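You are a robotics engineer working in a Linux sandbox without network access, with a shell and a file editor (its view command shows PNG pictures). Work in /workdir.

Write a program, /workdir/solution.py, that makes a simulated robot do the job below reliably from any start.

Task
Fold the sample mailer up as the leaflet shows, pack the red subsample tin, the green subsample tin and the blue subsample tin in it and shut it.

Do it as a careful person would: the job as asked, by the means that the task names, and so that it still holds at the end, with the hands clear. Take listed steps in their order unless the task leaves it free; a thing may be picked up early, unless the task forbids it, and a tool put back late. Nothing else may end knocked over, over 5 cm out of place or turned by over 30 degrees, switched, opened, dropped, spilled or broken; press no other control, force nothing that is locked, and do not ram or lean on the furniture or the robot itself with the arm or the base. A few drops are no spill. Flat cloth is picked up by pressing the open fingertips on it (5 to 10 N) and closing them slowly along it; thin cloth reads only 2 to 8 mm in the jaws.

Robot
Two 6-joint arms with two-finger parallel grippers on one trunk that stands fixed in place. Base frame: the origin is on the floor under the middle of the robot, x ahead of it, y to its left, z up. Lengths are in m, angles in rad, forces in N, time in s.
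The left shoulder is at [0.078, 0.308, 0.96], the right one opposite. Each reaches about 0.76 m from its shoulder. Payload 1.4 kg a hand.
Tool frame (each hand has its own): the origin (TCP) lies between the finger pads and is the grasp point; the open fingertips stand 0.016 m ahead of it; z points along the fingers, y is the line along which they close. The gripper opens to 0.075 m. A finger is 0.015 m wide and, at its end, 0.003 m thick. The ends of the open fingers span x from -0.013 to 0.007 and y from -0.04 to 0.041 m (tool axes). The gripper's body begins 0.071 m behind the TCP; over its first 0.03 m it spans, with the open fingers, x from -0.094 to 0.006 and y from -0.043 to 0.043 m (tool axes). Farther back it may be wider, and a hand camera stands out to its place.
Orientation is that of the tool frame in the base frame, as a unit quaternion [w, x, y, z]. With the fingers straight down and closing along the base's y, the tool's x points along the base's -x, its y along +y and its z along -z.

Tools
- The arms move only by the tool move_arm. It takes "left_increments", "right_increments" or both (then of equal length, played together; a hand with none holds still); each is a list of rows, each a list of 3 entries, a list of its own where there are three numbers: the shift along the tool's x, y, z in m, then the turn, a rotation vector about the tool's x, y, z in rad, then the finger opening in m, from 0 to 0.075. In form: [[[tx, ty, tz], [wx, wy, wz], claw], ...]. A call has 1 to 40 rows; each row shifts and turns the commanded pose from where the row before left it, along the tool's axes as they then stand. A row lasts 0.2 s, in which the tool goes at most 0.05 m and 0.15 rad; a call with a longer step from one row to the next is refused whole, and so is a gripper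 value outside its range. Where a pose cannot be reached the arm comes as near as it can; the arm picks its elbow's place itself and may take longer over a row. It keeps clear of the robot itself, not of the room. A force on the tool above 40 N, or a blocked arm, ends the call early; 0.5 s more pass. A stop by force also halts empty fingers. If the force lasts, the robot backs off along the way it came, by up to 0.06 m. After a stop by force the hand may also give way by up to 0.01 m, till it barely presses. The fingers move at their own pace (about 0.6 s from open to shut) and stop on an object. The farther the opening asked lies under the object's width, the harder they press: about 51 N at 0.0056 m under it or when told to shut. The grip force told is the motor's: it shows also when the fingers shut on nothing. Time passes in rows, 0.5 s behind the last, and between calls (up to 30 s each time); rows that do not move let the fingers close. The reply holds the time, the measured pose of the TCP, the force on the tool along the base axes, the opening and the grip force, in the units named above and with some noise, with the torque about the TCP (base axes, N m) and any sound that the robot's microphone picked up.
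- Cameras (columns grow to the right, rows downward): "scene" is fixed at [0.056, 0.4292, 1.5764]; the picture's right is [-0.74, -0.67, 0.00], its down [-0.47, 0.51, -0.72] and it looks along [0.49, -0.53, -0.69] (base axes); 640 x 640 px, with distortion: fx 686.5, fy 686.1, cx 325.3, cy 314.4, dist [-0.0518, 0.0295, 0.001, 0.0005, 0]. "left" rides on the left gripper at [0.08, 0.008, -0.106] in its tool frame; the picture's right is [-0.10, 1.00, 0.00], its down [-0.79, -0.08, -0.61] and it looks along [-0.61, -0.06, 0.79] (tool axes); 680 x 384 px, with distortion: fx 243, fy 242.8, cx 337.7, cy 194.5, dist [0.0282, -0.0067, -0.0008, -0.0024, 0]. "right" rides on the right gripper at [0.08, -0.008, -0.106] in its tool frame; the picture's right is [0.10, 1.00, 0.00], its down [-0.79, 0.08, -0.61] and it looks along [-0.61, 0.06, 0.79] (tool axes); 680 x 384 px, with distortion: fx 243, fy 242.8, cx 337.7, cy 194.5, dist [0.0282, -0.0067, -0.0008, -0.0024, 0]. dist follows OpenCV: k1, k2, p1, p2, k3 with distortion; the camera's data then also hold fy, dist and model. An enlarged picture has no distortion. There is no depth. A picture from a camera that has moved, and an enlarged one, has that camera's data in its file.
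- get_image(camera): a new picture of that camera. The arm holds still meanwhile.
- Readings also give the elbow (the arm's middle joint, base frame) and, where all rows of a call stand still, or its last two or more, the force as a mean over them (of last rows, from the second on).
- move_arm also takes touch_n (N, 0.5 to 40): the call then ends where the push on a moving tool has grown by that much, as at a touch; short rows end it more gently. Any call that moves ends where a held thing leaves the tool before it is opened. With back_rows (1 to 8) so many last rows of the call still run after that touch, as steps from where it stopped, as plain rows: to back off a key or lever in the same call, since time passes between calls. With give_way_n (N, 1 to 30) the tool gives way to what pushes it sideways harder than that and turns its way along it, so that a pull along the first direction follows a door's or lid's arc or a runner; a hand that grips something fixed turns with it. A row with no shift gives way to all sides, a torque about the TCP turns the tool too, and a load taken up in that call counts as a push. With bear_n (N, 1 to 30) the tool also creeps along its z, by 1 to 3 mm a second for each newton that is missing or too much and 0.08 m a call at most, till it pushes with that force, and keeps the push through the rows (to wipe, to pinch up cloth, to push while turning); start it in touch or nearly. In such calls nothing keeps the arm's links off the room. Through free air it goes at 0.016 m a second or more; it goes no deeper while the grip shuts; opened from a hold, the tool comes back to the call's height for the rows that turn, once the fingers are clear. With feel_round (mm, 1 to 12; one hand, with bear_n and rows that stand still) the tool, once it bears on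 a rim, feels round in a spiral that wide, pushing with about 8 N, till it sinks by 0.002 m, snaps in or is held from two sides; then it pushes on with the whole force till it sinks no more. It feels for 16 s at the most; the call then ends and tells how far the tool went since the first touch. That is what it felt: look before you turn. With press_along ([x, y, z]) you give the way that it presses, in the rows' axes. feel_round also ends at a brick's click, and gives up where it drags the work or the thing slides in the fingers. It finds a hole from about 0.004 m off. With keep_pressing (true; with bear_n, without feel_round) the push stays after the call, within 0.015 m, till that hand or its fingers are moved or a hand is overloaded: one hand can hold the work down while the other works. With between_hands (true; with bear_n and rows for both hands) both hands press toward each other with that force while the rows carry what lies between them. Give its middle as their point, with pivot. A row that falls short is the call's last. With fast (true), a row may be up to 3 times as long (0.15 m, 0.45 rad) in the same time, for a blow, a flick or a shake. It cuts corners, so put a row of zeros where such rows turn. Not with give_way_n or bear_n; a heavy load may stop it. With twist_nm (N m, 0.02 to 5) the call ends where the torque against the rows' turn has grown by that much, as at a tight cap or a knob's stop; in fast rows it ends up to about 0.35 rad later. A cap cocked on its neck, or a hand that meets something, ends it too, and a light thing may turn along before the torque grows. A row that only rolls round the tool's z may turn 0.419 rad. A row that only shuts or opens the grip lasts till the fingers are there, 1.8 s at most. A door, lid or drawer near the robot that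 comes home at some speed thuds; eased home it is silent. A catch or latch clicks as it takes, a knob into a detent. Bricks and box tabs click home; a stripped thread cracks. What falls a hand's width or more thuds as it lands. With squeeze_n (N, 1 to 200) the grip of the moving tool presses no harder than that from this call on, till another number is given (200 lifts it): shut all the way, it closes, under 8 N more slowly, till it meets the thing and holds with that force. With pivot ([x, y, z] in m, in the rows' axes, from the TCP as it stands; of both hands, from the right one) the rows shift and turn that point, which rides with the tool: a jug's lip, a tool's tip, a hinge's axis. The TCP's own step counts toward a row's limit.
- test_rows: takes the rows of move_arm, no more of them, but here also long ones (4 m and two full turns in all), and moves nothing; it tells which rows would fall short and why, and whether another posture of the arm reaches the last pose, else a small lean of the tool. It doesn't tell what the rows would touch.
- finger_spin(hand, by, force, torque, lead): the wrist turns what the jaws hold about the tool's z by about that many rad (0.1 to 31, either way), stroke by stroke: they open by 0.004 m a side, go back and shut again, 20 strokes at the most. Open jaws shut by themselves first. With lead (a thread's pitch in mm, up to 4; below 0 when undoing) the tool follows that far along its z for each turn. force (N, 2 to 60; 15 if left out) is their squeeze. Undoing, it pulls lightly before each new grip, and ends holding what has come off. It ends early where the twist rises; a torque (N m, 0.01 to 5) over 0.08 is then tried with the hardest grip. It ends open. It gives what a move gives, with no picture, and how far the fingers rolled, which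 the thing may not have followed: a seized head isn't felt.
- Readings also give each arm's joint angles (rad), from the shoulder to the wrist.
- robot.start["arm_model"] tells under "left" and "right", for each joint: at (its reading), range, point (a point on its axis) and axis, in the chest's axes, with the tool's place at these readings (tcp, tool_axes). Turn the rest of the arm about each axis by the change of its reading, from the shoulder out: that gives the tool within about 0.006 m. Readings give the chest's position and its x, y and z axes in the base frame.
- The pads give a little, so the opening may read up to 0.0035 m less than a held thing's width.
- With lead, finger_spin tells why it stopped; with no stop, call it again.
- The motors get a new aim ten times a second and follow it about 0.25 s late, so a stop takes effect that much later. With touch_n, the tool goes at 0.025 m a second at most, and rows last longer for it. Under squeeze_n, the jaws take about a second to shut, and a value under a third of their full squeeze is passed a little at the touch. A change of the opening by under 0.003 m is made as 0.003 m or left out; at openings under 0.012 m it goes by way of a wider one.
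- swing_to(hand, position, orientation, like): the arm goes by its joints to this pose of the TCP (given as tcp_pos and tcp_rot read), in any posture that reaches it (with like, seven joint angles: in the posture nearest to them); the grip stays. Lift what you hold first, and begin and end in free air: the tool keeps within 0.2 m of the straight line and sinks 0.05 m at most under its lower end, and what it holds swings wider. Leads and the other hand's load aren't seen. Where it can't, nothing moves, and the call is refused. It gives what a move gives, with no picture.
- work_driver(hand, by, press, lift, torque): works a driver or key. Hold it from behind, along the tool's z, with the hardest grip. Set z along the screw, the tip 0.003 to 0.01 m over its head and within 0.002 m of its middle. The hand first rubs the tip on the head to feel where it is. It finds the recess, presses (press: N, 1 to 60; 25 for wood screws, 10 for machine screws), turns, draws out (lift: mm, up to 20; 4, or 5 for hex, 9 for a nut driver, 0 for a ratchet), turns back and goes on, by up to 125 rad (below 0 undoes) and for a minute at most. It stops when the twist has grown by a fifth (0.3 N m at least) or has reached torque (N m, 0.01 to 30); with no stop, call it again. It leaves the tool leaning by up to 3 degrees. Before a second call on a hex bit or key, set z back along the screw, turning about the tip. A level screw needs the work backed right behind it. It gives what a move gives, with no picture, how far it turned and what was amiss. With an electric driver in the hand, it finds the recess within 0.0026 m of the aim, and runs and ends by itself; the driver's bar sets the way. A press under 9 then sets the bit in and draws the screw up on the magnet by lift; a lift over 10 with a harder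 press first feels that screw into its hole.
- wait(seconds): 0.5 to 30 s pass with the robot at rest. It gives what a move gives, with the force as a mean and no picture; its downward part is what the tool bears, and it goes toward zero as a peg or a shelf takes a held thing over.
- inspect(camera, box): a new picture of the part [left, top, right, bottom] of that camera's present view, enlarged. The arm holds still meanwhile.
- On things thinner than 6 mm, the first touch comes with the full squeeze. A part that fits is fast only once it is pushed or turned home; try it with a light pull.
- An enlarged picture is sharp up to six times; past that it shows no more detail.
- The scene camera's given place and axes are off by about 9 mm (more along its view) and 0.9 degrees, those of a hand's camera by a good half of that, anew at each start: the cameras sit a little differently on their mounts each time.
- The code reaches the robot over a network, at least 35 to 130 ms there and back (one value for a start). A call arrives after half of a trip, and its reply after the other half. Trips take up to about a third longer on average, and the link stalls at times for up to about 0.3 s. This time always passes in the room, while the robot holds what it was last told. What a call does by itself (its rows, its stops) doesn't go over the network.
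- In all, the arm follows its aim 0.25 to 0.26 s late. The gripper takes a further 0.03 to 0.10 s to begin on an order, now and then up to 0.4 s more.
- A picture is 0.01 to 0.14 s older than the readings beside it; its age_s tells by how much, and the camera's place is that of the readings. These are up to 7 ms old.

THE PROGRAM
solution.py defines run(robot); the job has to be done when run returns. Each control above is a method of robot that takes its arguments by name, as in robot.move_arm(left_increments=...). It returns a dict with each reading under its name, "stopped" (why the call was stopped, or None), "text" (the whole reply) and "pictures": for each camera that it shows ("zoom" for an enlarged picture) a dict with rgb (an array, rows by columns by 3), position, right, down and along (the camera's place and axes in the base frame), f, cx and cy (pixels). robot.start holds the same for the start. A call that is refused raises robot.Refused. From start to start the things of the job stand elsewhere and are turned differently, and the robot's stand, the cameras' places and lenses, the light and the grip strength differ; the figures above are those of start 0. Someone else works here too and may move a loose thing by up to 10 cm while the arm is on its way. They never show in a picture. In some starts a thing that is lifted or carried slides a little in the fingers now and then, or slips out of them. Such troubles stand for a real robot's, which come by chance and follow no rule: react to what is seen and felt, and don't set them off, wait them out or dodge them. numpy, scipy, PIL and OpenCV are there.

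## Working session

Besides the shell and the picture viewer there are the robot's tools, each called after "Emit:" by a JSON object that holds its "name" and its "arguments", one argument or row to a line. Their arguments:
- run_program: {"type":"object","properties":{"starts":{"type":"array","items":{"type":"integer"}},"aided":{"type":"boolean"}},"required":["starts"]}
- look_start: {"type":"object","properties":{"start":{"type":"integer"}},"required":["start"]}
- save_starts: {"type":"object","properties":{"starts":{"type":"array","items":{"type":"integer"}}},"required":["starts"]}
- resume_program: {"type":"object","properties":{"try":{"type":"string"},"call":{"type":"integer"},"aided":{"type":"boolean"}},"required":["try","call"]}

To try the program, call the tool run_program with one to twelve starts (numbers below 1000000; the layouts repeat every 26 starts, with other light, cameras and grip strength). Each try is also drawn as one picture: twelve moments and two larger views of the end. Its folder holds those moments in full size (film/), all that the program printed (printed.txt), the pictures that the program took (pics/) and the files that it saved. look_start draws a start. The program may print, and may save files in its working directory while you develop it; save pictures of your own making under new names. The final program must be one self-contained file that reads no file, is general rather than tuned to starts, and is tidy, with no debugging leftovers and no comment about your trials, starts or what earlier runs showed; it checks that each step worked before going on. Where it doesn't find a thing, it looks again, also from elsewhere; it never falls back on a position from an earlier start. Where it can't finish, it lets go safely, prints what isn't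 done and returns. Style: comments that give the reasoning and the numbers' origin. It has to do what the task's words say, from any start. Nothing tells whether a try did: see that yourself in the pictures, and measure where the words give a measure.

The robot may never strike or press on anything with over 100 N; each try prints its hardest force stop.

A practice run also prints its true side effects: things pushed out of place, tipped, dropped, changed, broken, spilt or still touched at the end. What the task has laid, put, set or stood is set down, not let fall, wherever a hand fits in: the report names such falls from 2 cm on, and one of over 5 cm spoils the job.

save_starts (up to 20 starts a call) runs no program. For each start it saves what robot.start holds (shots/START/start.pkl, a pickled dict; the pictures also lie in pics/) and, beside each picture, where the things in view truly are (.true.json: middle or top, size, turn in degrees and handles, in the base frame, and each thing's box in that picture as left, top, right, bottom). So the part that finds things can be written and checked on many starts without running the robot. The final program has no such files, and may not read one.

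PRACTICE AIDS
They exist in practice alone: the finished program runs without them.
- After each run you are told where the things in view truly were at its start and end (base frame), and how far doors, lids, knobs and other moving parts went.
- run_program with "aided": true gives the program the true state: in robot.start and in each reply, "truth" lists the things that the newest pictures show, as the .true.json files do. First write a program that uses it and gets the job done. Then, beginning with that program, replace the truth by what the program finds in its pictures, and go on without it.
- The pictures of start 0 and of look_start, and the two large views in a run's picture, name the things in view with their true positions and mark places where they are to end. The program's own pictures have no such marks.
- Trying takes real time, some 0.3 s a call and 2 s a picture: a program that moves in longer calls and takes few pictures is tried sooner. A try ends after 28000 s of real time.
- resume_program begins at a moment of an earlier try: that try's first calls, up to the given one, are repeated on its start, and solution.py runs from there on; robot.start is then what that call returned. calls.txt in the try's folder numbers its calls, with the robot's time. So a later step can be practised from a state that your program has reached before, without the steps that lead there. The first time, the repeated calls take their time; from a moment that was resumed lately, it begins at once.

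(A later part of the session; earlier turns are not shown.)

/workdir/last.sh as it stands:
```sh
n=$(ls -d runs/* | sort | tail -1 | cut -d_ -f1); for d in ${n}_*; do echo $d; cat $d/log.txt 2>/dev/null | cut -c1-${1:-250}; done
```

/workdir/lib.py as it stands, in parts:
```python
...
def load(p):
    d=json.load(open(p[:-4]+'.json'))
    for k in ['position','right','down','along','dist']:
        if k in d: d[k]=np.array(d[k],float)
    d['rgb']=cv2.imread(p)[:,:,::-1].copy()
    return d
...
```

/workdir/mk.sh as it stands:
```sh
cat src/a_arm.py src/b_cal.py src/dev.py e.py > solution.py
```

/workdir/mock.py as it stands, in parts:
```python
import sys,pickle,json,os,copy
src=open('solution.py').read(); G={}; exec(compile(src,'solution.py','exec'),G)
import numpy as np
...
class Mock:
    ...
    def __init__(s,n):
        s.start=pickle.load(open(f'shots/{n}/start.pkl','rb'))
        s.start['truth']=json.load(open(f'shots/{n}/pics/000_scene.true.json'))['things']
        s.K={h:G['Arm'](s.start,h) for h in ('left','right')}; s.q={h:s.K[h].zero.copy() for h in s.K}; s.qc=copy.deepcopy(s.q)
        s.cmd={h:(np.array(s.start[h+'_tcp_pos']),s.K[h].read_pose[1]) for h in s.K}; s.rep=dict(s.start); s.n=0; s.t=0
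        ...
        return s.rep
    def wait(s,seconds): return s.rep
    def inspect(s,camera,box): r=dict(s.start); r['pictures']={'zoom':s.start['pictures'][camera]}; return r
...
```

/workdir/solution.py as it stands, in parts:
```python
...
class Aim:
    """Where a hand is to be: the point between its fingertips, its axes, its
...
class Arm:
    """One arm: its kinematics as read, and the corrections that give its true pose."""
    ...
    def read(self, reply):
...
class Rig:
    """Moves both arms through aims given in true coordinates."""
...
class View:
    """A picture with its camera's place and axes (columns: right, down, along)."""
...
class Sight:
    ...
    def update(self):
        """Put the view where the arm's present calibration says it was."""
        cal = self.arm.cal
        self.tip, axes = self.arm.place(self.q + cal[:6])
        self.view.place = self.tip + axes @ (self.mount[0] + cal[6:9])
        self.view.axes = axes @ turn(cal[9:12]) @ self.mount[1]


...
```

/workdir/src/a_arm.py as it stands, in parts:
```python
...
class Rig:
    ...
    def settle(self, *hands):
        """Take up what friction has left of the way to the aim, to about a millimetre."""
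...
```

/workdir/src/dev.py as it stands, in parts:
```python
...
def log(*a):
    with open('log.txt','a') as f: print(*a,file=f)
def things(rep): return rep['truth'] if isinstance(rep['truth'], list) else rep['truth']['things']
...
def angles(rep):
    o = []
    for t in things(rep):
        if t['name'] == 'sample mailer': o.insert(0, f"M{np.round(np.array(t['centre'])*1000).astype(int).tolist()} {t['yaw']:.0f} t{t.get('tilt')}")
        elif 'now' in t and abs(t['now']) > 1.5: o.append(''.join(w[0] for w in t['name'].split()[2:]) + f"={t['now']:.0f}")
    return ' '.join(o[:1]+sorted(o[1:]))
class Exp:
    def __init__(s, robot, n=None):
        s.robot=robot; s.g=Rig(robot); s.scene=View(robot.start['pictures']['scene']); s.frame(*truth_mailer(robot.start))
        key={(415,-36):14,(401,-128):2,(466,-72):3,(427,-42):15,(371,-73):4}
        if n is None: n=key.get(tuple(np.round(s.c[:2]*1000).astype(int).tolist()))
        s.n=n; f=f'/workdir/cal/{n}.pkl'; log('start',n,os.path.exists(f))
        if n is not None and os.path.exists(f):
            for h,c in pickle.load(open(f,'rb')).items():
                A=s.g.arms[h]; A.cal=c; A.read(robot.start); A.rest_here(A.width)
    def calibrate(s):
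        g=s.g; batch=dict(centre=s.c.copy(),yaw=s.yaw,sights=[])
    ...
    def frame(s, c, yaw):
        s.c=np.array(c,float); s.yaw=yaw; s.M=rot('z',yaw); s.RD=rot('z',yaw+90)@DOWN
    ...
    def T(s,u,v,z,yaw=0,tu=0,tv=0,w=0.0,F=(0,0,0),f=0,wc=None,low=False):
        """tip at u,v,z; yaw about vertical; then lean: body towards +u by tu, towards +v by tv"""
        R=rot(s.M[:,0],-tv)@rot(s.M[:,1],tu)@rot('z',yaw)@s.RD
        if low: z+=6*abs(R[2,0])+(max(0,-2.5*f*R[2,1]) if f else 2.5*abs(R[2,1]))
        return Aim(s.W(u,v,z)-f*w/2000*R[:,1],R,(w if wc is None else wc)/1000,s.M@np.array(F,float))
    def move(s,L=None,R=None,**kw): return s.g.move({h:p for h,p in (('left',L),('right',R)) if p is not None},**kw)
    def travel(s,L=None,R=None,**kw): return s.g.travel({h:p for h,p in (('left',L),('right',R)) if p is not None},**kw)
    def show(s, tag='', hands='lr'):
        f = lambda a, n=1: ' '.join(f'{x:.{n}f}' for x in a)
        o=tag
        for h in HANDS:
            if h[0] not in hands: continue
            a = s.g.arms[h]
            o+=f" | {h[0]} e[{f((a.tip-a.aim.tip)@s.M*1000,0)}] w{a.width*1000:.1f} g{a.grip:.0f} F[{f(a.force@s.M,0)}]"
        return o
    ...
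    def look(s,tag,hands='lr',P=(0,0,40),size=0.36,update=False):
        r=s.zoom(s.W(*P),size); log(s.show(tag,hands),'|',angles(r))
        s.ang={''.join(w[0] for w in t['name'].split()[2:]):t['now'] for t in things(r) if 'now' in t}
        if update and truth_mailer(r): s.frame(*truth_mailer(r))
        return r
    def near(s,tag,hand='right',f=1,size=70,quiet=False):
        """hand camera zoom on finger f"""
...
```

View /workdir/v/m.png

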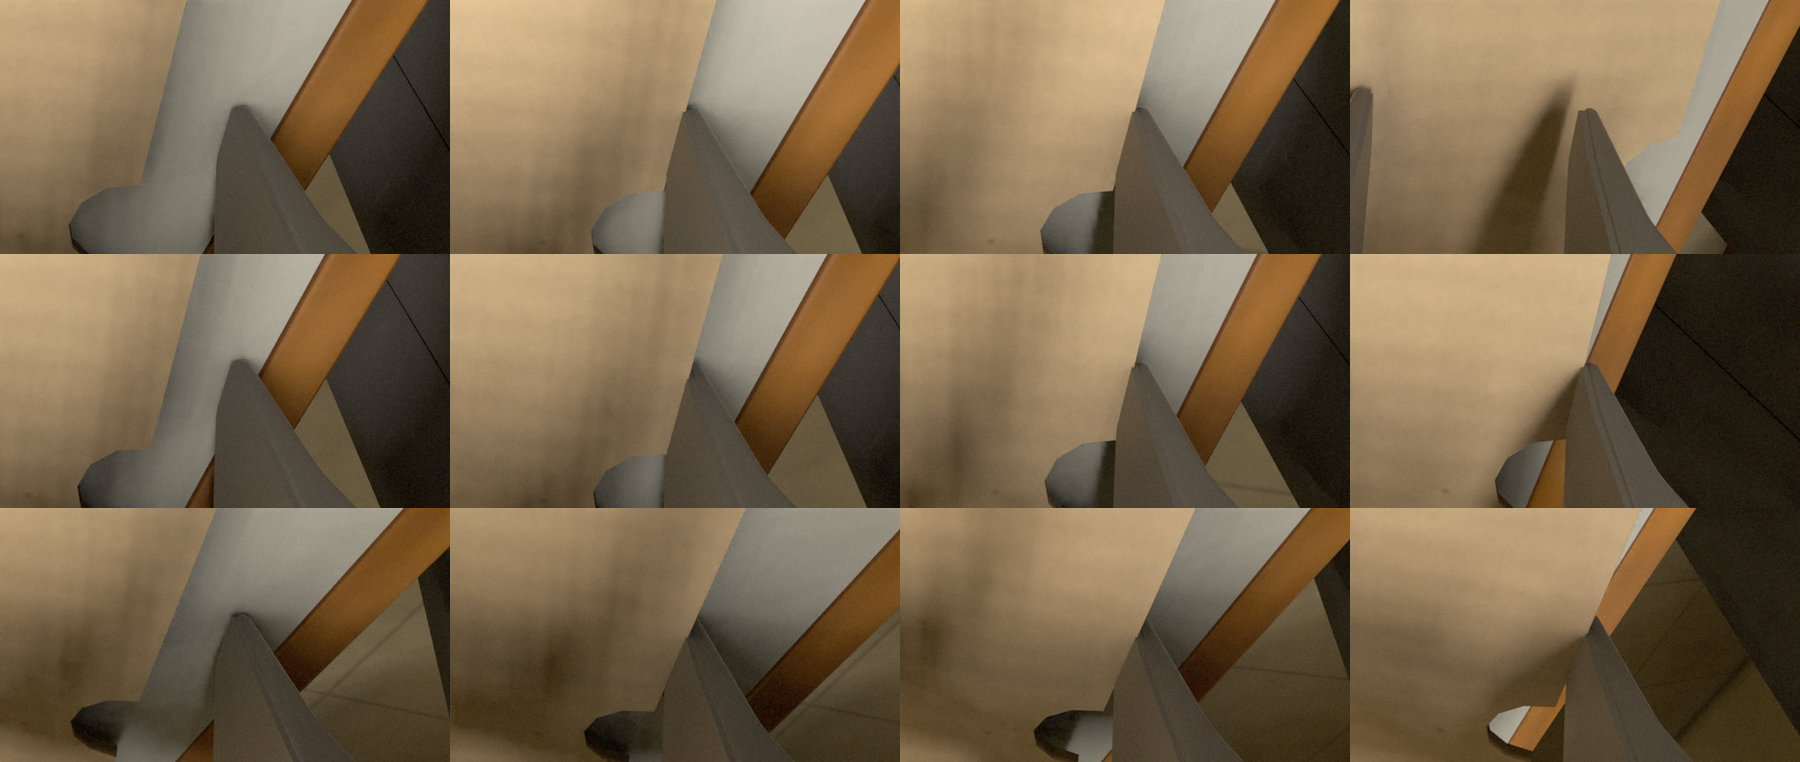

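```bash
cd /workdir && cat > e.py <<'E'
def run(robot):
    x=Exp(robot); T=x.T
    x.travel(R=T(30,-42,60,90,0,-2,75,f=-1))
    for k in range(3):
        def Q(tv,F=0,z=2.8,wc=None,w=65): return T(30,-40,z,90,0,tv,w,(0,0,-F),f=-1,wc=wc,low=True)
        x.move(R=[Q(-3,0,15,w=75)]); x.g.settle('right')
        x.move(R=[Q(-3,w=75),Q(-3,12,w=75)],step=0.005)
        x.move(R=[Q(-3,12,wc=0)],hold=5,squeeze_n=7); log(x.show('sq','r'))
        x.move(R=[Q(24,12,wc=0)],swing=0.05); x.look('crack','r'); a=x.ang.get('fw',0)
        x.move(R=[Q(24,12,wc=75)],hold=3); x.move(R=[Q(24,0,30,wc=75),Q(0,0,60,w=75)]); x.look('re','r',update=True)
        if a>20: break
    H=lambda z,F=0:T(-55,45,z,-90,-30,0,66,(0,0,-F),low=True)
    P=lambda v,z,F=(0,0,0),tv=-25:T(55,v,z,90,25,tv,75,F,f=1,low=True)
    def arc(th,r,tv=-25):
        t=math.radians(th); return P(-51.5-r*math.cos(t)-1.4*math.sin(t),1.4+r*math.sin(t)-1.4*math.cos(t),(0,0,0),tv)
    x.move(R=P(-120,40)); x.travel(L=H(60)); x.move(L=H(10),R=P(-120,10)); x.g.settle('left','right')
    x.move(L=[H(2.8),H(2.8,12)],R=[P(-118,0)],step=0.005)
    x.move(R=[P(-100,0),arc(15,46)],step=0.004); x.look('15')
    x.move(R=[arc(t,45) for t in (30,45,60,75,90)],step=0.008); x.look('90')
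    last=90
    for top in (110,130,150,175):
        x.move(R=[arc(t,45,-20) for t in list(range(last,top,15))+[top]],step=0.01); x.look(f'{top}')
        last=int(0.64*top-12)-25
        x.move(R=[arc(t,45,-20) for t in list(range(top,last,-15))+[last]],step=0.015); x.look('rest')
    x.move(R=P(-125,80),L=H(60)); x.look('end')
E
sh mk.sh; python3 mock.py 2,4,15
```

```text
2 ok 36 76
4 ok 37 75
15 call 6 the right hand cannot reach [ 0.354 -0.063  0.784] [10]
```

Emit:
{"name": "run_program", "arguments": {
  "starts": [4,2],
  "aided": true
}}

```text
start 4: the program ran to its end; ended at 85 s after 59 calls; force stops 0; side effects: none; picture: runs/026_start4/film.png
truly, at the start (base frame, m): sample mailer middle [0.371, -0.073, 0.741], turned -80.0 degrees; subsample tin middle [0.492, 0.24, 0.749], turned 175.0 degrees; sample mailer inside top [0.375, -0.073, 0.743], turned -80.0 degrees; subsample tin middle [0.472, 0.141, 0.749], turned 151.0 degrees; subsample tin middle [0.467, -0.323, 0.749], turned -48.0 degrees; sample mailer left inner wall middle [0.338, 0.11, 0.741], turned to -0.0 degrees (shut 90.0, open 0.0); sample mailer left wall top middle [0.344, 0.079, 0.741], turned to -0.0 degrees (shut 90.0, open 0.0); sample mailer left outer wall middle [0.35, 0.047, 0.741], turned to -0.0 degrees (shut 90.0, open 0.0); sample mailer left front ear middle [0.274, 0.023, 0.741], turned to -0.0 degrees (shut 90.0, open 0.0); sample mailer left back ear middle [0.429, 0.051, 0.741], turned to 0.0 degrees (shut 90.0, open 0.0); sample mailer right front ear middle [0.313, -0.198, 0.741], turned to -0.0 degrees (shut 90.0, open 0.0); sample mailer front wall middle [0.292, -0.088, 0.741], turned to 0.0 degrees (shut 90.0, open 0.0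); sample mailer right outer wall middle [0.393, -0.194, 0.741], turned to -0.0 degrees (shut 90.0, open 0.0); sample mailer right wall top middle [0.399, -0.226, 0.741], turned to -0.0 degrees (shut 90.0, open 0.0); sample mailer right inner wall middle [0.404, -0.257, 0.741], turned to -0.0 degrees (shut 90.0, open 0.0); sample mailer left lid wing middle [0.51, 0.056, 0.741], turned to 0.0 degrees (shut 90.0, open 0.0)
truly, at the end (base frame, m): sample mailer middle [0.387, -0.059, 0.742], turned -79.0 degrees; subsample tin middle [0.492, 0.24, 0.749], turned 175.0 degrees; sample mailer inside top [0.391, -0.058, 0.743], turned -79.0 degrees; subsample tin middle [0.472, 0.141, 0.749], turned 151.0 degrees; subsample tin middle [0.467, -0.323, 0.749], turned -48.0 degrees; sample mailer left back ear middle [0.444, 0.066, 0.742], turned to 0.1 degrees (shut 90.0, open 0.0); sample mailer back wall middle [0.467, -0.044, 0.741], turned to -0.0 degrees (shut 90.0, open 0.0); sample mailer left outer wall middle [0.365, 0.061, 0.742], turned to 0.0 degrees (shut 90.0, open 0.0); sample mailer right front ear middle [0.33, -0.184, 0.746], turned to 0.0 degrees (shut 90.0, open 0.0); sample mailer front wall middle [0.309, -0.074, 0.746], turned to 8.4 degrees (shut 90.0, open 0.0); sample mailer left wall top middle [0.359, 0.093, 0.742], turned to -0.0 degrees (shut 90.0, open 0.0); sample mailer left lid wing middle [0.525, 0.071, 0.742], turned to 0.1 degrees (shut 90.0, open 0.0); sample mailer lid middle [0.544, -0.03, 0.742], turned to 0.0 degrees (shut 90.0, open 0.0); sample mailer right outer wall middle [0.41, -0.18, 0.742], turned to 0.0 degrees (shut 90.0, open 0.0); sample mailer left inner wall middle [0.353, 0.124, 0.742], turned to -0.0 degrees (shut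 90.0, open 0.0); sample mailer left front ear middle [0.289, 0.037, 0.746], turned to -0.0 degrees (shut 90.0, open 0.0)
truly, parts that move: sample mailer left inner wall turns from 90 (shut) to 0 (open) degrees: -0 at the start, -0 to -0 on the way, -0 at the end; sample mailer left wall top turns from 90 (shut) to 0 (open) degrees: -0 at the start, -0 to -0 on the way, -0 at the end; sample mailer left outer wall turns from 90 (shut) to 0 (open) degrees: -0 at the start, -0 to 0.1 on the way, 0 at the end; sample mailer left front ear turns from 90 (shut) to 0 (open) degrees: -0 at the start, -0 to -0 on the way, -0 at the end; sample mailer left back ear turns from 90 (shut) to 0 (open) degrees: 0 at the start, 0 to 0.1 on the way, 0.1 at the end; sample mailer right front ear turns from 90 (shut) to 0 (open) degrees: -0 at the start, -0 to -0 on the way, 0 at the end; sample mailer front wall turns from 90 (shut) to 0 (open) degrees: 0 at the start, 0 to 13.9 on the way, 8.4 at the end; sample mailer right outer wall turns from 90 (shut) to 0 (open) degrees: -0 at the start, -0 to 0.8 on the way, 0 at the end

start 2: the program ran to its end; ended at 85 s after 59 calls; force stops 0; side effects: none; picture: runs/026_start2/film.png
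truly, at the start (base frame, m): sample mailer middle [0.401, -0.128, 0.741], turned -103.0 degrees; subsample tin middle [0.583, 0.07, 0.749], turned -150.0 degrees; sample mailer inside top [0.405, -0.129, 0.743], turned -103.0 degrees; subsample tin middle [0.53, 0.172, 0.749], turned 168.0 degrees; subsample tin middle [0.588, -0.329, 0.749], turned 92.0 degrees; sample mailer right front ear middle [0.298, -0.219, 0.741], turned to -0.0 degrees (shut 90.0, open 0.0); sample mailer front wall middle [0.323, -0.11, 0.741], turned to 0.0 degrees (shut 90.0, open 0.0); sample mailer right outer wall middle [0.373, -0.247, 0.741], turned to -0.0 degrees (shut 90.0, open 0.0); sample mailer right wall top middle [0.365, -0.279, 0.741], turned to -0.0 degrees (shut 90.0, open 0.0); sample mailer right inner wall middle [0.358, -0.309, 0.741], turned to -0.0 degrees (shut 90.0, open 0.0); sample mailer left front ear middle [0.35, 0.0, 0.741], turned to -0.0 degrees (shut 90.0, open 0.0); sample mailer right back ear middle [0.452, -0.256, 0.741], turned to 0.0 degrees (shut 90.0, open 0.0); sample mailer back wall middle [0.479, -0.147, 0.741], turned to -0.0 degrees (shut 90.0, open 0.0); sample mailer left outer wall middle [0.429, -0.009, 0.741], turned to -0.0 degrees (shut 90.0, open 0.0); sample mailer left wall top middle [0.437, 0.023, 0.741], turned to -0.0 degrees (shut 90.0, open 0.0); sample mailer left back ear middle [0.504, -0.037, 0.741], turned to 0.0 degrees (shut 90.0, open 0.0)
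truly, at the end (base frame, m): sample mailer middle [0.399, -0.121, 0.742], turned -104.0 degrees; subsample tin middle [0.583, 0.07, 0.749], turned -150.0 degrees; sample mailer inside top [0.403, -0.122, 0.743], turned -104.0 degrees; subsample tin middle [0.53, 0.172, 0.749], turned 168.0 degrees; subsample tin middle [0.588, -0.329, 0.749], turned 92.0 degrees; sample mailer left back ear middle [0.503, -0.031, 0.742], turned to 0.1 degrees (shut 90.0, open 0.0); sample mailer back wall middle [0.478, -0.14, 0.741], turned to 0.0 degrees (shut 90.0, open 0.0); sample mailer left outer wall middle [0.429, -0.002, 0.742], turned to 0.1 degrees (shut 90.0, open 0.0); sample mailer right front ear middle [0.296, -0.211, 0.744], turned to 0.0 degrees (shut 90.0, open 0.0); sample mailer front wall middle [0.321, -0.102, 0.744], turned to 5.1 degrees (shut 90.0, open 0.0); sample mailer left wall top middle [0.436, 0.03, 0.742], turned to -0.0 degrees (shut 90.0, open 0.0); sample mailer left lid wing middle [0.579, -0.059, 0.742], turned to 0.1 degrees (shut 90.0, open 0.0); sample mailer lid middle [0.554, -0.159, 0.742], turned to 0.0 degrees (shut 90.0, open 0.0); sample mailer left inner wall middle [0.444, 0.06, 0.742], turned to -0.0 degrees (shut 90.0, open 0.0); sample mailer right outer wall middle [0.37, -0.24, 0.742], turned to 0.0 degrees (shut 90.0, open 0.0); sample mailer left front ear middle [0.349, 0.007, 0.744], turned to 0.0 degrees (shut 90.0, open 0.0)
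truly, parts that move: sample mailer right front ear turns from 90 (shut) to 0 (open) degrees: -0 at the start, -0 to -0 on the way, 0 at the end; sample mailer front wall turns from 90 (shut) to 0 (open) degrees: 0 at the start, 0 to 9.5 on the way, 5.1 at the end; sample mailer right outer wall turns from 90 (shut) to 0 (open) degrees: -0 at the start, -0 to 0.5 on the way, 0 at the end; sample mailer right wall top turns from 90 (shut) to 0 (open) degrees: -0 at the start, -0 to -0 on the way, -0 at the end; sample mailer right inner wall turns from 90 (shut) to 0 (open) degrees: -0 at the start, -0 to -0 on the way, -0 at the end; sample mailer left front ear turns from 90 (shut) to 0 (open) degrees: -0 at the start, -0 to -0 on the way, 0 at the end; sample mailer right back ear turns from 90 (shut) to 0 (open) degrees: 0 at the start, 0 to 0 on the way, 0 at the end; sample mailer back wall turns from 90 (shut) to 0 (open) degrees: -0 at the start, -0 to -0 on the way, 0 at the end
```

```bash
cd /workdir && sh last.sh
```

```text
runs/026_start2
start 2 True
sq | r e[1 -3 -1] w65.7 g6 F[1 -5 12]
crack | r e[0 4 -6] w42.8 g0 F[3 -4 12] | M[399, -127, 741] -104 t0
re | r e[-1 -4 1] w75.0 g0 F[-3 4 -1] | M[402, -126, 742] -104 t0
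sq | r e[0 -5 -1] w70.7 g8 F[1 -8 12]
crack | r e[-1 7 -8] w34.7 g0 F[3 -4 9] | M[397, -124, 741] -104 t0
re | r e[0 -4 -0] w75.0 g0 F[-3 3 -1] | M[400, -124, 742] -104 t0
sq | r e[-0 -4 -1] w67.9 g7 F[2 -7 12]
crack | r e[-1 2 -7] w34.7 g0 F[2 -5 9] | M[396, -122, 741] -104 t0 fw=3
re | r e[0 -4 0] w75.0 g0 F[-4 3 -1] | M[400, -123, 742] -104 t0 fw=3
15 | l e[1 -0 0] w66.0 g0 F[-2 -1 17] | r e[0 -11 -6] w75.0 g0 F[-2 -4 -7] | M[400, -123, 741] -104 t0 fw=10
90 | l e[1 -0 0] w66.0 g0 F[-2 -3 16] | r e[0 0 -0] w75.0 g0 F[2 -4 1] | M[400, -123, 741] -104 t0 fw=5
110 | l e[1 -0 -0] w66.0 g0 F[-3 -5 16] | r e[-2 1 2] w75.0 g0 F[1 -5 0] | M[400, -123, 741] -104 t0 fw=5
rest | l e[1 -0 -0] w66.0 g0 F[-3 -6 15] | r e[4 -2 -3] w75.0 g0 F[-0 2 3] | M[400, -123, 741] -104 t0 fw=5
130 | l e[1 -0 -0] w66.0 g0 F[-3 -5 16] | r e[-2 1 1] w75.0 g0 F[2 -4 1] | M[400, -123, 741] -104 t0 fw=5
rest | l e[1 -0 -0] w66.0 g0 F[-2 -4 16] | r e[3 -1 1] w75.0 g0 F[0 1 4] | M[400, -123, 741] -104 t0 fw=5
150 | l e[1 -0 -0] w66.0 g0 F[-2 -4 16] | r e[-1 -1 0] w75.0 g0 F[1 -4 1] | M[400, -123, 741] -104 t0 fw=5
rest | l e[1 -0 -0] w66.0 g0 F[-2 -5 16] | r e[1 -1 0] w75.0 g0 F[-1 4 -2] | M[400, -123, 741] -104 t0 fw=5
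175 | l e[1 -0 -0] w66.0 g0 F[-3 -5 15] | r e[-1 1 1] w75.0 g0 F[1 -5 2] | M[400, -123, 741] -104 t0 fw=5
rest | l e[1 -0 -0] w66.0 g0 F[-2 -4 16] | r e[-0 -0 -0] w75.0 g0 F[-1 4 -2] | M[400, -123, 741] -104 t0 fw=5
end | l e[2 4 7] w66.0 g0 F[1 3 -2] | r e[-1 0 2] w75.0 g0 F[-3 3 -1] | M[399, -121, 742] -104 t0 fw=5
runs/026_start4
start 4 True
sq | r e[-1 -5 -1] w62.4 g9 F[1 -4 12]
crack | r e[-2 -0 -6] w42.9 g0 F[1 -5 11] | M[370, -73, 741] -80 t0 fw=6
re | r e[2 -6 1] w74.9 g0 F[-1 3 -1] | M[375, -70, 742] -80 t0 fw=6
sq | r e[-0 -5 -1] w62.1 g9 F[1 -5 12]
crack | r e[-1 0 -6] w43.8 g0 F[2 -4 10] | M[373, -70, 741] -80 t0 fw=6
re | r e[2 -7 1] w74.9 g0 F[-2 3 -1] | M[376, -69, 742] -80 t0 fw=6
sq | r e[0 -6 -1] w60.2 g8 F[-1 -3 12]
crack | r e[-3 6 -12] w11.8 g0 F[1 -3 7] | M[372, -68, 742] -81 t0 fw=8
re | r e[1 -6 1] w74.9 g0 F[-2 3 -0] | M[389, -63, 742] -80 t0 fw=8
15 | l e[4 4 1] w65.9 g0 F[2 0 16] | r e[-1 -11 -5] w74.9 g0 F[-1 -3 -5] | M[389, -63, 741] -80 t0 fw=14
90 | l e[4 4 1] w65.9 g0 F[2 1 16] | r e[-0 1 1] w74.9 g0 F[0 -5 0] | M[389, -63, 741] -80 t0 fw=8
110 | l e[4 4 1] w65.9 g0 F[3 1 17] | r e[-1 0 0] w74.9 g0 F[0 -5 1] | M[389, -63, 741] -80 t0 fw=8
rest | l e[4 4 1] w65.9 g0 F[2 1 15] | r e[3 -3 -3] w74.9 g0 F[2 0 3] | M[389, -63, 741] -80 t0 fw=8
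130 | l e[4 4 1] w65.9 g0 F[3 1 16] | r e[-1 1 1] w74.9 g0 F[-0 -5 1] | M[389, -63, 741] -80 t0 fw=8
rest | l e[4 4 1] w65.9 g0 F[4 1 17] | r e[4 -5 -1] w74.9 g0 F[-0 5 -1] | M[389, -63, 741] -80 t0 fw=8
150 | l e[4 4 1] w65.9 g0 F[1 1 16] | r e[0 0 0] w74.9 g0 F[0 -5 3] | M[389, -63, 741] -80 t0 fw=8
rest | l e[4 4 1] w65.9 g0 F[2 1 16] | r e[2 -2 -1] w74.9 g0 F[0 5 -1] | M[389, -63, 741] -80 t0 fw=8
175 | l e[4 4 1] w65.9 g0 F[1 2 16] | r e[0 -1 -0] w74.9 g0 F[-0 -6 2] | M[389, -63, 741] -80 t0 fw=8
rest | l e[4 4 1] w65.9 g0 F[2 1 16] | r e[2 -2 -1] w74.9 g0 F[-1 5 -3] | M[389, -63, 741] -80 t0 fw=8
end | l e[2 5 5] w65.9 g0 F[1 -1 -2] | r e[1 1 2] w74.9 g0 F[0 4 0] | M[387, -59, 742] -79 t0 fw=8
```

```bash
cd /workdir && sed -n '28,42p' runs/026_start4/calls.txt | cut -c1-150; ls runs/026_start4
```

```text
28 42.5 s inspect
29 43.9 s move_arm
30 46.4 s move_arm
31 46.4 s inspect
32 48.3 s move_arm
33 51.3 s move_arm
34 52.3 s move_arm
35 53.2 s move_arm
36 54.0 s move_arm
37 56.2 s move_arm
38 58.6 s move_arm
39 58.7 s inspect
40 61.4 s move_arm
41 61.5 s inspect
42 62.9 s move_arm
calls.txt
film
film.png
log.txt
pics
printed.txt
solution.py
```

```bash
cd /workdir && python3 - <<'E'
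s=open('src/dev.py').read()
s=s.replace("class Exp:\n    def __init__(s, robot, n=None):\n        s.robot=robot;","""class Counter:
    def __init__(s,robot,n=0): s._r=robot; s.n=n; s.start=robot.start; s.Refused=robot.Refused
    def __getattr__(s,name):
        f=getattr(s._r,name)
        def call(**kw):
            s.n+=1; s.last=f(**kw); return s.last
        return call
def resume(robot,run,tag):
    import glob
    d=pickle.load(open(glob.glob(f'/workdir/runs/{run}*/state_{tag}.pkl')[0],'rb'))
    s=Exp.__new__(Exp); s.robot=Counter(robot,d['calls']); s.g=Rig.__new__(Rig); s.g.robot=s.robot; s.g.arms={}
    for h,v in d['arms'].items():
        A=s.g.arms[h]=Arm.__new__(Arm); vars(A).update(v); A.aim=Aim(**v['aim'])
    s.scene=View(d['scene']); s.frame(d['c'],d['yaw']); s.n=d['n']; s.ang=d['ang']
    if hasattr(robot,'adopt'): robot.adopt(s.g.arms,s.n)
    return s
class Exp:
    def save(s,tag):
        log('SAVE',tag,s.robot.n)
        pickle.dump(dict(calls=s.robot.n,arms={h:{**vars(A),'aim':vars(A.aim)} for h,A in s.g.arms.items()},scene=s.scene.picture,c=s.c,yaw=s.yaw,n=s.n,ang=getattr(s,'ang',{})),open(f'state_{tag}.pkl','wb'))
    def __init__(s, robot, n=None):
        robot=Counter(robot); s.robot=robot;""")
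open('src/dev.py','w').write(s)
m=open('mock.py').read()
m=m.replace("    def wait(","""    def adopt(s,arms,n):
        s.__init__(n)
        for h,A in arms.items(): s.q[h]=A.q_read.copy(); s.qc[h]=A.q_read.copy(); s.cmd[h]=A.command; s.rep[h+'_tcp_pos']=A.read_pose[0]; s.rep[h+'_tcp_rot']=Rot.from_matrix(A.read_pose[1]).as_quat()[[3,0,1,2]].tolist(); s.rep[h+'_joint angles']=np.insert(A.q_read,2,0).tolist()
    def wait(""")
m=m.replace("src=open('solution.py').read();","src=open('solution.py').read(); os.makedirs('/tmp/mock',exist_ok=True); os.chdir('/tmp/mock');").replace("f'shots/","f'/workdir/shots/")
open('mock.py','w').write(m)
E
cat > near.py <<'E'
import glob,sys
from PIL import Image
d=sorted(glob.glob('runs/'+(sys.argv[3] if len(sys.argv)>3 else '')+'*'))[-1]
cols=int(sys.argv[1]); w=int(sys.argv[2]); h=w*384//680
f=[p for p in sorted(glob.glob(d+'/pics/*.png')) if Image.open(p).size[0]!=Image.open(p).size[1] and '/000_' not in p]
if len(sys.argv)>4: f=f[eval('slice('+sys.argv[4]+')')]
W=Image.new('RGB',(cols*w,h*((len(f)+cols-1)//cols)))
for i,p in enumerate(f): W.paste(Image.open(p).resize((w,h),Image.LANCZOS).point(lambda v:int(255*(v/255)**0.7)),(i%cols*w,i//cols*h))
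W.save('v/m.png'); print(d,len(f))
E
cat > e.py <<'E'
def run(robot):
    x=Exp(robot); T=x.T
    H=lambda z,F=0:T(-55,45,z,-90,-30,0,66,(0,0,-F),low=True)
    P=lambda v,z,F=(0,0,0),tv=-25:T(55,v,z,90,25,tv,75,F,f=1,low=True)
    def arc(th,r,tv=-25):
        t=math.radians(th); return P(-51.5-r*math.cos(t)-1.4*math.sin(t),1.4+r*math.sin(t)-1.4*math.cos(t),(0,0,0),tv)
    x.travel(L=H(60),R=P(-122,60)); x.move(L=H(10),R=P(-122,10)); x.g.settle('left','right')
    x.move(L=[H(2.8),H(2.8,12)],R=[P(-120,-8)],step=0.005); x.save('a')
    x.move(R=[P(-106,-8)],step=0.004); x.near('0')
    for t in (5,15,25,35,45,55,65,80,95):
        x.move(R=[arc(t,50)],step=0.004); x.near(str(t))
    x.save('b')
E
sh mk.sh; python3 mock.py 14
```

```text
14 ok 14 22
```

Emit:
{"name": "run_program", "arguments": {
  "starts": [14],
  "aided": true
}}

```text
start 14: the program ran to its end; ended at 24 s after 25 calls; force stops 0; side effects: mailer is still touched; mailer back is still touched; picture: runs/027_start14/film.png
truly, at the start (base frame, m): sample mailer middle [0.415, -0.036, 0.741], turned -94.0 degrees; subsample tin middle [0.647, 0.247, 0.749], turned -32.0 degrees; sample mailer inside top [0.419, -0.037, 0.743], turned -94.0 degrees; subsample tin middle [0.669, 0.095, 0.749], turned 157.0 degrees; subsample tin middle [0.541, -0.316, 0.749], turned -140.0 degrees; sample mailer right front ear middle [0.329, -0.143, 0.741], turned to -0.0 degrees (shut 90.0, open 0.0); sample mailer right wall top middle [0.405, -0.191, 0.741], turned to -0.0 degrees (shut 90.0, open 0.0); sample mailer right outer wall middle [0.407, -0.158, 0.741], turned to -0.0 degrees (shut 90.0, open 0.0); sample mailer right inner wall middle [0.402, -0.222, 0.741], turned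 to -0.0 degrees (shut 90.0, open 0.0); sample mailer right back ear middle [0.486, -0.154, 0.741], turned to 0.0 degrees (shut 90.0, open 0.0); sample mailer front wall middle [0.335, -0.031, 0.741], turned to -0.0 degrees (shut 90.0, open 0.0); sample mailer back wall middle [0.496, -0.042, 0.741], turned to -0.0 degrees (shut 90.0, open 0.0); sample mailer right lid wing middle [0.568, -0.15, 0.741], turned to 0.0 degrees (shut 90.0, open 0.0); sample mailer left front ear middle [0.344, 0.081, 0.741], turned to -0.0 degrees (shut 90.0, open 0.0); sample mailer lid middle [0.574, -0.047, 0.741], turned to -0.0 degrees (shut 90.0, open 0.0); sample mailer left outer wall middle [0.423, 0.086, 0.741], turned to -0.0 degrees (shut 90.0, open 0.0)
truly, at the end (base frame, m): sample mailer middle [0.415, -0.036, 0.741], turned -94.0 degrees; subsample tin middle [0.647, 0.247, 0.749], turned -32.0 degrees; sample mailer inside top [0.419, -0.037, 0.743], turned -94.0 degrees; subsample tin middle [0.669, 0.095, 0.749], turned 157.0 degrees; subsample tin middle [0.541, -0.316, 0.749], turned -140.0 degrees; sample mailer left back ear middle [0.502, 0.07, 0.742], turned to 0.0 degrees (shut 90.0, open 0.0); sample mailer left outer wall middle [0.424, 0.086, 0.741], turned to 0.0 degrees (shut 90.0, open 0.0); sample mailer back wall middle [0.496, -0.042, 0.741], turned to 0.0 degrees (shut 90.0, open 0.0); sample mailer left wall top middle [0.426, 0.118, 0.742], turned to -0.0 degrees (shut 90.0, open 0.0); sample mailer right outer wall middle [0.407, -0.159, 0.742], turned to -0.0 degrees (shut 90.0, open 0.0); sample mailer right front ear middle [0.329, -0.143, 0.742], turned to -0.0 degrees (shut 90.0, open 0.0); sample mailer front wall middle [0.335, -0.031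, 0.742], turned to 1.2 degrees (shut 90.0, open 0.0); sample mailer left lid wing middle [0.582, 0.056, 0.742], turned to 0.0 degrees (shut 90.0, open 0.0); sample mailer right wall top middle [0.405, -0.191, 0.742], turned to -0.0 degrees (shut 90.0, open 0.0); sample mailer left inner wall middle [0.428, 0.15, 0.742], turned to -0.0 degrees (shut 90.0, open 0.0); sample mailer lid middle [0.574, -0.047, 0.741], turned to 0.0 degrees (shut 90.0, open 0.0)
truly, parts that move: sample mailer right front ear turns from 90 (shut) to 0 (open) degrees: -0 at the start, -0 to -0 on the way, -0 at the end; sample mailer right wall top turns from 90 (shut) to 0 (open) degrees: -0 at the start, -0 to -0 on the way, -0 at the end; sample mailer right outer wall turns from 90 (shut) to 0 (open) degrees: -0 at the start, -0 to -0 on the way, -0 at the end; sample mailer right inner wall turns from 90 (shut) to 0 (open) degrees: -0 at the start, -0 to -0 on the way, -0 at the end; sample mailer right back ear turns from 90 (shut) to 0 (open) degrees: 0 at the start, 0 to 0 on the way, 0 at the end; sample mailer front wall turns from 90 (shut) to 0 (open) degrees: -0 at the start, -0 to 2.7 on the way, 1.2 at the end; sample mailer back wall turns from 90 (shut) to 0 (open) degrees: -0 at the start, -0 to -0 on the way, 0 at the end; sample mailer right lid wing turns from 90 (shut) to 0 (open) degrees: 0 at the start, 0 to 0 on the way, 0 at the end
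```

```bash
cd /workdir && sh last.sh; python3 near.py 5 380
```

```text
runs/027_start14
start 14 True
SAVE a 5
0 | r e[-3 -1 1] w75.0 g0 F[2 -4 2] | M[415, -36, 741] -94 t0
5 | r e[-1 -8 -5] w75.0 g0 F[-0 -3 -4] | M[415, -36, 741] -94 t0 fw=3
15 | r e[-4 -1 1] w75.0 g0 F[-1 -2 -4] | M[415, -36, 741] -94 t0
25 | r e[-4 -1 1] w75.0 g0 F[-1 -1 -4] | M[415, -36, 741] -94 t0
35 | r e[-3 0 2] w75.0 g0 F[-0 -1 -4] | M[415, -36, 741] -94 t0
45 | r e[-3 -0 1] w75.0 g0 F[-1 -1 -4] | M[415, -36, 741] -94 t0
55 | r e[-3 0 1] w75.0 g0 F[-0 -1 -3] | M[415, -36, 741] -94 t0
65 | r e[-3 0 3] w75.0 g0 F[3 -3 0] | M[415, -36, 741] -94 t0
80 | r e[-1 -1 0] w75.0 g0 F[3 -5 0] | M[415, -36, 741] -94 t0
95 | r e[-0 -1 -0] w75.0 g0 F[1 -5 0] | M[415, -36, 741] -94 t0
SAVE b 25
runs/027_start14 10
```

View /workdir/v/m.png

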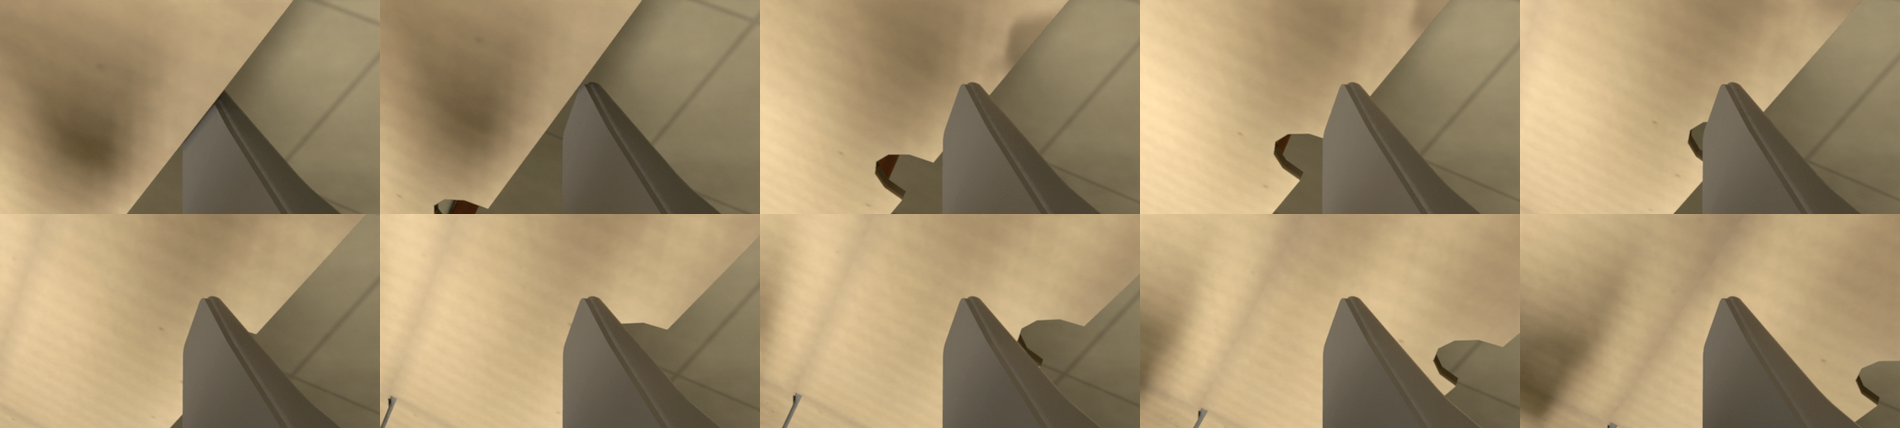

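```bash
cd /workdir && cat > e.py <<'E'
def run(robot):
    x=resume(robot,'027','a'); T=x.T; A=x.g.arms['right']
    P=lambda v,z,F=(0,0,0),tv=-25:T(55,v,z,90,25,tv,75,F,f=1)
    def edge(th,depth,pre=0,tv=-25):
        t=math.radians(th); l=math.radians(-tv); r=57.8-pre
        return P(-51.5-r*math.cos(t)-1.4*math.sin(t)+depth*math.sin(l),1.4+r*math.sin(t)-1.4*math.cos(t)-depth*math.cos(l),tv=tv)
    def rep(tag):
        r=x.near(tag,quiet=True); th=[t['now'] for t in things(r) if t['name'].endswith('front wall')]; th=th[0] if th else np.nan
        t=math.radians(th); E=x.W(55,-51.5-57.8*math.cos(t)-1.4*math.sin(t),1.4+57.8*math.sin(t)-1.4*math.cos(t))
        d=(E-A.tip)@A.axes*1000
        log(x.show(tag,'r'),np.round(A.force@x.M,1),f'fw={th:.1f} depth {-d[2]:.1f} pen {d[1]-37.5:.1f}',angles(r))
    x.move(R=[edge(0,20,-10),edge(0,20,0)],step=0.005); rep('0')
    for t in (5,10,20,30,45,60):
        x.move(R=[edge(t,20,2)],step=0.004); rep(str(t))
    def arc(th,r,tv=-25):
        t=math.radians(th); return P(-51.5-r*math.cos(t)-1.4*math.sin(t),1.4+r*math.sin(t)-1.4*math.cos(t),(0,0,0),tv)
    x.move(R=[arc(t,42) for t in (65,80,90)],step=0.006); rep('90'); x.save('b')
    last=90
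    for top in (110,130,150,175):
        x.move(R=[arc(t,42,-20) for t in list(range(last,top,15))+[top]],step=0.01); rep(f'{top}')
        last=int(0.64*top-12)-25
        x.move(R=[arc(t,42,-20) for t in list(range(top,last,-15))+[last]],step=0.015); rep('rest')
    x.save('c')
E
sh mk.sh; python3 mock.py 14
```

```text
14 ok 16 31
```

Emit:
{"name": "resume_program", "arguments": {
  "try": "027_start14",
  "call": 5,
  "aided": true
}}

```text
start 14: the program crashed; ended at 10 s after 0 calls; force stops 0; side effects: mailer is still touched; mailer back is still touched; picture: runs/028_start14/film.png
truly, at the start (base frame, m): sample mailer middle [0.415, -0.036, 0.741], turned -94.0 degrees; subsample tin middle [0.647, 0.247, 0.749], turned -32.0 degrees; sample mailer inside top [0.419, -0.037, 0.743], turned -94.0 degrees; subsample tin middle [0.669, 0.095, 0.749], turned 157.0 degrees; subsample tin middle [0.541, -0.316, 0.749], turned -140.0 degrees; sample mailer right front ear middle [0.329, -0.143, 0.741], turned to -0.0 degrees (shut 90.0, open 0.0); sample mailer right wall top middle [0.405, -0.191, 0.741], turned to -0.0 degrees (shut 90.0, open 0.0); sample mailer right outer wall middle [0.407, -0.158, 0.741], turned to -0.0 degrees (shut 90.0, open 0.0); sample mailer right inner wall middle [0.402, -0.222, 0.741], turned to -0.0 degrees (shut 90.0, open 0.0); sample mailer right back ear middle [0.486, -0.154, 0.741], turned to 0.0 degrees (shut 90.0, open 0.0); sample mailer front wall middle [0.335, -0.031, 0.741], turned to -0.0 degrees (shut 90.0, open 0.0); sample mailer back wall middle [0.496, -0.042, 0.741], turned to -0.0 degrees (shut 90.0, open 0.0); sample mailer right lid wing middle [0.568, -0.15, 0.741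], turned to 0.0 degrees (shut 90.0, open 0.0); sample mailer left front ear middle [0.344, 0.081, 0.741], turned to -0.0 degrees (shut 90.0, open 0.0); sample mailer lid middle [0.574, -0.047, 0.741], turned to -0.0 degrees (shut 90.0, open 0.0); sample mailer left outer wall middle [0.423, 0.086, 0.741], turned to -0.0 degrees (shut 90.0, open 0.0)
truly, at the end (base frame, m): sample mailer middle [0.415, -0.036, 0.741], turned -94.0 degrees; subsample tin middle [0.647, 0.247, 0.749], turned -32.0 degrees; sample mailer inside top [0.419, -0.037, 0.743], turned -94.0 degrees; subsample tin middle [0.669, 0.095, 0.749], turned 157.0 degrees; subsample tin middle [0.541, -0.316, 0.749], turned -140.0 degrees; sample mailer right front ear middle [0.329, -0.143, 0.742], turned to -0.0 degrees (shut 90.0, open 0.0); sample mailer left back ear middle [0.502, 0.07, 0.742], turned to 0.0 degrees (shut 90.0, open 0.0); sample mailer front wall middle [0.335, -0.031, 0.742], turned to 0.0 degrees (shut 90.0, open 0.0); sample mailer left outer wall middle [0.424, 0.086, 0.741], turned to 0.0 degrees (shut 90.0, open 0.0); sample mailer back wall middle [0.496, -0.042, 0.741], turned to 0.0 degrees (shut 90.0, open 0.0); sample mailer left wall top middle [0.426, 0.118, 0.742], turned to -0.0 degrees (shut 90.0, open 0.0); sample mailer right outer wall middle [0.407, -0.159, 0.742], turned to -0.0 degrees (shut 90.0, open 0.0); sample mailer left lid wing middle [0.582, 0.055, 0.742], turned to 0.0 degrees (shut 90.0, open 0.0); sample mailer left inner wall middle [0.428, 0.15, 0.742], turned to -0.0 degrees (shut 90.0, open 0.0); sample mailer lid middle [0.574, -0.047, 0.741], turned to 0.0 degrees (shut 90.0, open 0.0); sample mailer right wall top middle [0.405, -0.191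, 0.742], turned to -0.0 degrees (shut 90.0, open 0.0)
truly, parts that move: sample mailer right front ear turns from 90 (shut) to 0 (open) degrees: -0 at the start, -0 to -0 on the way, -0 at the end; sample mailer right wall top turns from 90 (shut) to 0 (open) degrees: -0 at the start, -0 to -0 on the way, -0 at the end; sample mailer right outer wall turns from 90 (shut) to 0 (open) degrees: -0 at the start, -0 to -0 on the way, -0 at the end; sample mailer right inner wall turns from 90 (shut) to 0 (open) degrees: -0 at the start, -0 to -0 on the way, -0 at the end; sample mailer right back ear turns from 90 (shut) to 0 (open) degrees: 0 at the start, 0 to 0 on the way, 0 at the end; sample mailer front wall turns from 90 (shut) to 0 (open) degrees: -0 at the start, -0 to -0 on the way, 0 at the end; sample mailer back wall turns from 90 (shut) to 0 (open) degrees: -0 at the start, -0 to -0 on the way, 0 at the end; sample mailer right lid wing turns from 90 (shut) to 0 (open) degrees: 0 at the start, 0 to 0 on the way, 0 at the end
Traceback (most recent call last):
  File "solution.py", line 622, in run
    x=resume(robot,'027','a'); T=x.T; A=x.g.arms['right']
  File "solution.py", line 560, in resume
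    if hasattr(robot,'adopt'): robot.adopt(s.g.arms,s.n)
                               ~~~~~~~~~~~^^^^^^^^^^^^^^
TypeError: Robot.__getattr__.<locals>.call() takes 0 positional arguments but 2 were given
```

```bash
cd /workdir && sh last.sh
```

```text
runs/028_start14
```

```bash
cd /workdir && sed -i "s/if hasattr(robot,'adopt'):/if type(robot).__name__=='Mock':/" src/dev.py && sh mk.sh && python3 mock.py 14
```

```text
14 ok 16 31
```

Emit:
{"name": "resume_program", "arguments": {
  "try": "027_start14",
  "call": 5,
  "aided": true
}}

```text
start 14: the program ran to its end; ended at 43 s after 32 calls; force stops 0; side effects: mailer is still touched; mailer back is still touched; picture: runs/029_start14/film.png
truly, at the start (base frame, m): sample mailer middle [0.415, -0.036, 0.741], turned -94.0 degrees; subsample tin middle [0.647, 0.247, 0.749], turned -32.0 degrees; sample mailer inside top [0.419, -0.037, 0.743], turned -94.0 degrees; subsample tin middle [0.669, 0.095, 0.749], turned 157.0 degrees; subsample tin middle [0.541, -0.316, 0.749], turned -140.0 degrees; sample mailer right front ear middle [0.329, -0.143, 0.741], turned to -0.0 degrees (shut 90.0, open 0.0); sample mailer right wall top middle [0.405, -0.191, 0.741], turned to -0.0 degrees (shut 90.0, open 0.0); sample mailer right outer wall middle [0.407, -0.158, 0.741], turned to -0.0 degrees (shut 90.0, open 0.0); sample mailer right inner wall middle [0.402, -0.222, 0.741], turned to -0.0 degrees (shut 90.0, open 0.0); sample mailer right back ear middle [0.486, -0.154, 0.741], turned to 0.0 degrees (shut 90.0, open 0.0); sample mailer front wall middle [0.335, -0.031, 0.741], turned to -0.0 degrees (shut 90.0, open 0.0); sample mailer back wall middle [0.496, -0.042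, 0.741], turned to -0.0 degrees (shut 90.0, open 0.0); sample mailer right lid wing middle [0.568, -0.15, 0.741], turned to 0.0 degrees (shut 90.0, open 0.0); sample mailer left front ear middle [0.344, 0.081, 0.741], turned to -0.0 degrees (shut 90.0, open 0.0); sample mailer lid middle [0.574, -0.047, 0.741], turned to -0.0 degrees (shut 90.0, open 0.0); sample mailer left outer wall middle [0.423, 0.086, 0.741], turned to -0.0 degrees (shut 90.0, open 0.0)
truly, at the end (base frame, m): sample mailer middle [0.419, -0.038, 0.741], turned -92.0 degrees; subsample tin middle [0.647, 0.247, 0.749], turned -32.0 degrees; sample mailer inside top [0.423, -0.039, 0.743], turned -92.0 degrees; subsample tin middle [0.669, 0.095, 0.749], turned 157.0 degrees; subsample tin middle [0.541, -0.316, 0.749], turned -140.0 degrees; sample mailer left back ear middle [0.501, 0.072, 0.742], turned to 0.1 degrees (shut 90.0, open 0.0); sample mailer back wall middle [0.499, -0.041, 0.741], turned to 0.0 degrees (shut 90.0, open 0.0); sample mailer left outer wall middle [0.422, 0.084, 0.742], turned to 0.1 degrees (shut 90.0, open 0.0); sample mailer right front ear middle [0.336, -0.148, 0.742], turned to -0.0 degrees (shut 90.0, open 0.0); sample mailer front wall middle [0.339, -0.036, 0.742], turned to -0.0 degrees (shut 90.0, open 0.0); sample mailer right outer wall middle [0.415, -0.161, 0.742], turned to -0.0 degrees (shut 90.0, open 0.0); sample mailer left wall top middle [0.423, 0.116, 0.742], turned to -0.0 degrees (shut 90.0, open 0.0); sample mailer right wall top middle [0.414, -0.193, 0.742], turned to -0.0 degrees (shut 90.0, open 0.0); sample mailer left lid wing middle [0.582, 0.06, 0.742], turned to 0.0 degrees (shut 90.0, open 0.0); sample mailer left inner wall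 middle [0.424, 0.148, 0.742], turned to -0.0 degrees (shut 90.0, open 0.0); sample mailer lid middle [0.578, -0.043, 0.742], turned to 0.0 degrees (shut 90.0, open 0.0)
truly, parts that move: sample mailer right front ear turns from 90 (shut) to 0 (open) degrees: -0 at the start, -0 to -0 on the way, -0 at the end; sample mailer right wall top turns from 90 (shut) to 0 (open) degrees: -0 at the start, -0 to -0 on the way, -0 at the end; sample mailer right outer wall turns from 90 (shut) to 0 (open) degrees: -0 at the start, -0 to -0 on the way, -0 at the end; sample mailer right inner wall turns from 90 (shut) to 0 (open) degrees: -0 at the start, -0 to -0 on the way, -0 at the end; sample mailer right back ear turns from 90 (shut) to 0 (open) degrees: 0 at the start, 0 to 0 on the way, 0 at the end; sample mailer front wall turns from 90 (shut) to 0 (open) degrees: -0 at the start, -0 to 9.9 on the way, -0 at the end; sample mailer back wall turns from 90 (shut) to 0 (open) degrees: -0 at the start, -0 to 0.2 on the way, 0 at the end; sample mailer right lid wing turns from 90 (shut) to 0 (open) degrees: 0 at the start, 0 to 0 on the way, 0 at the end
```

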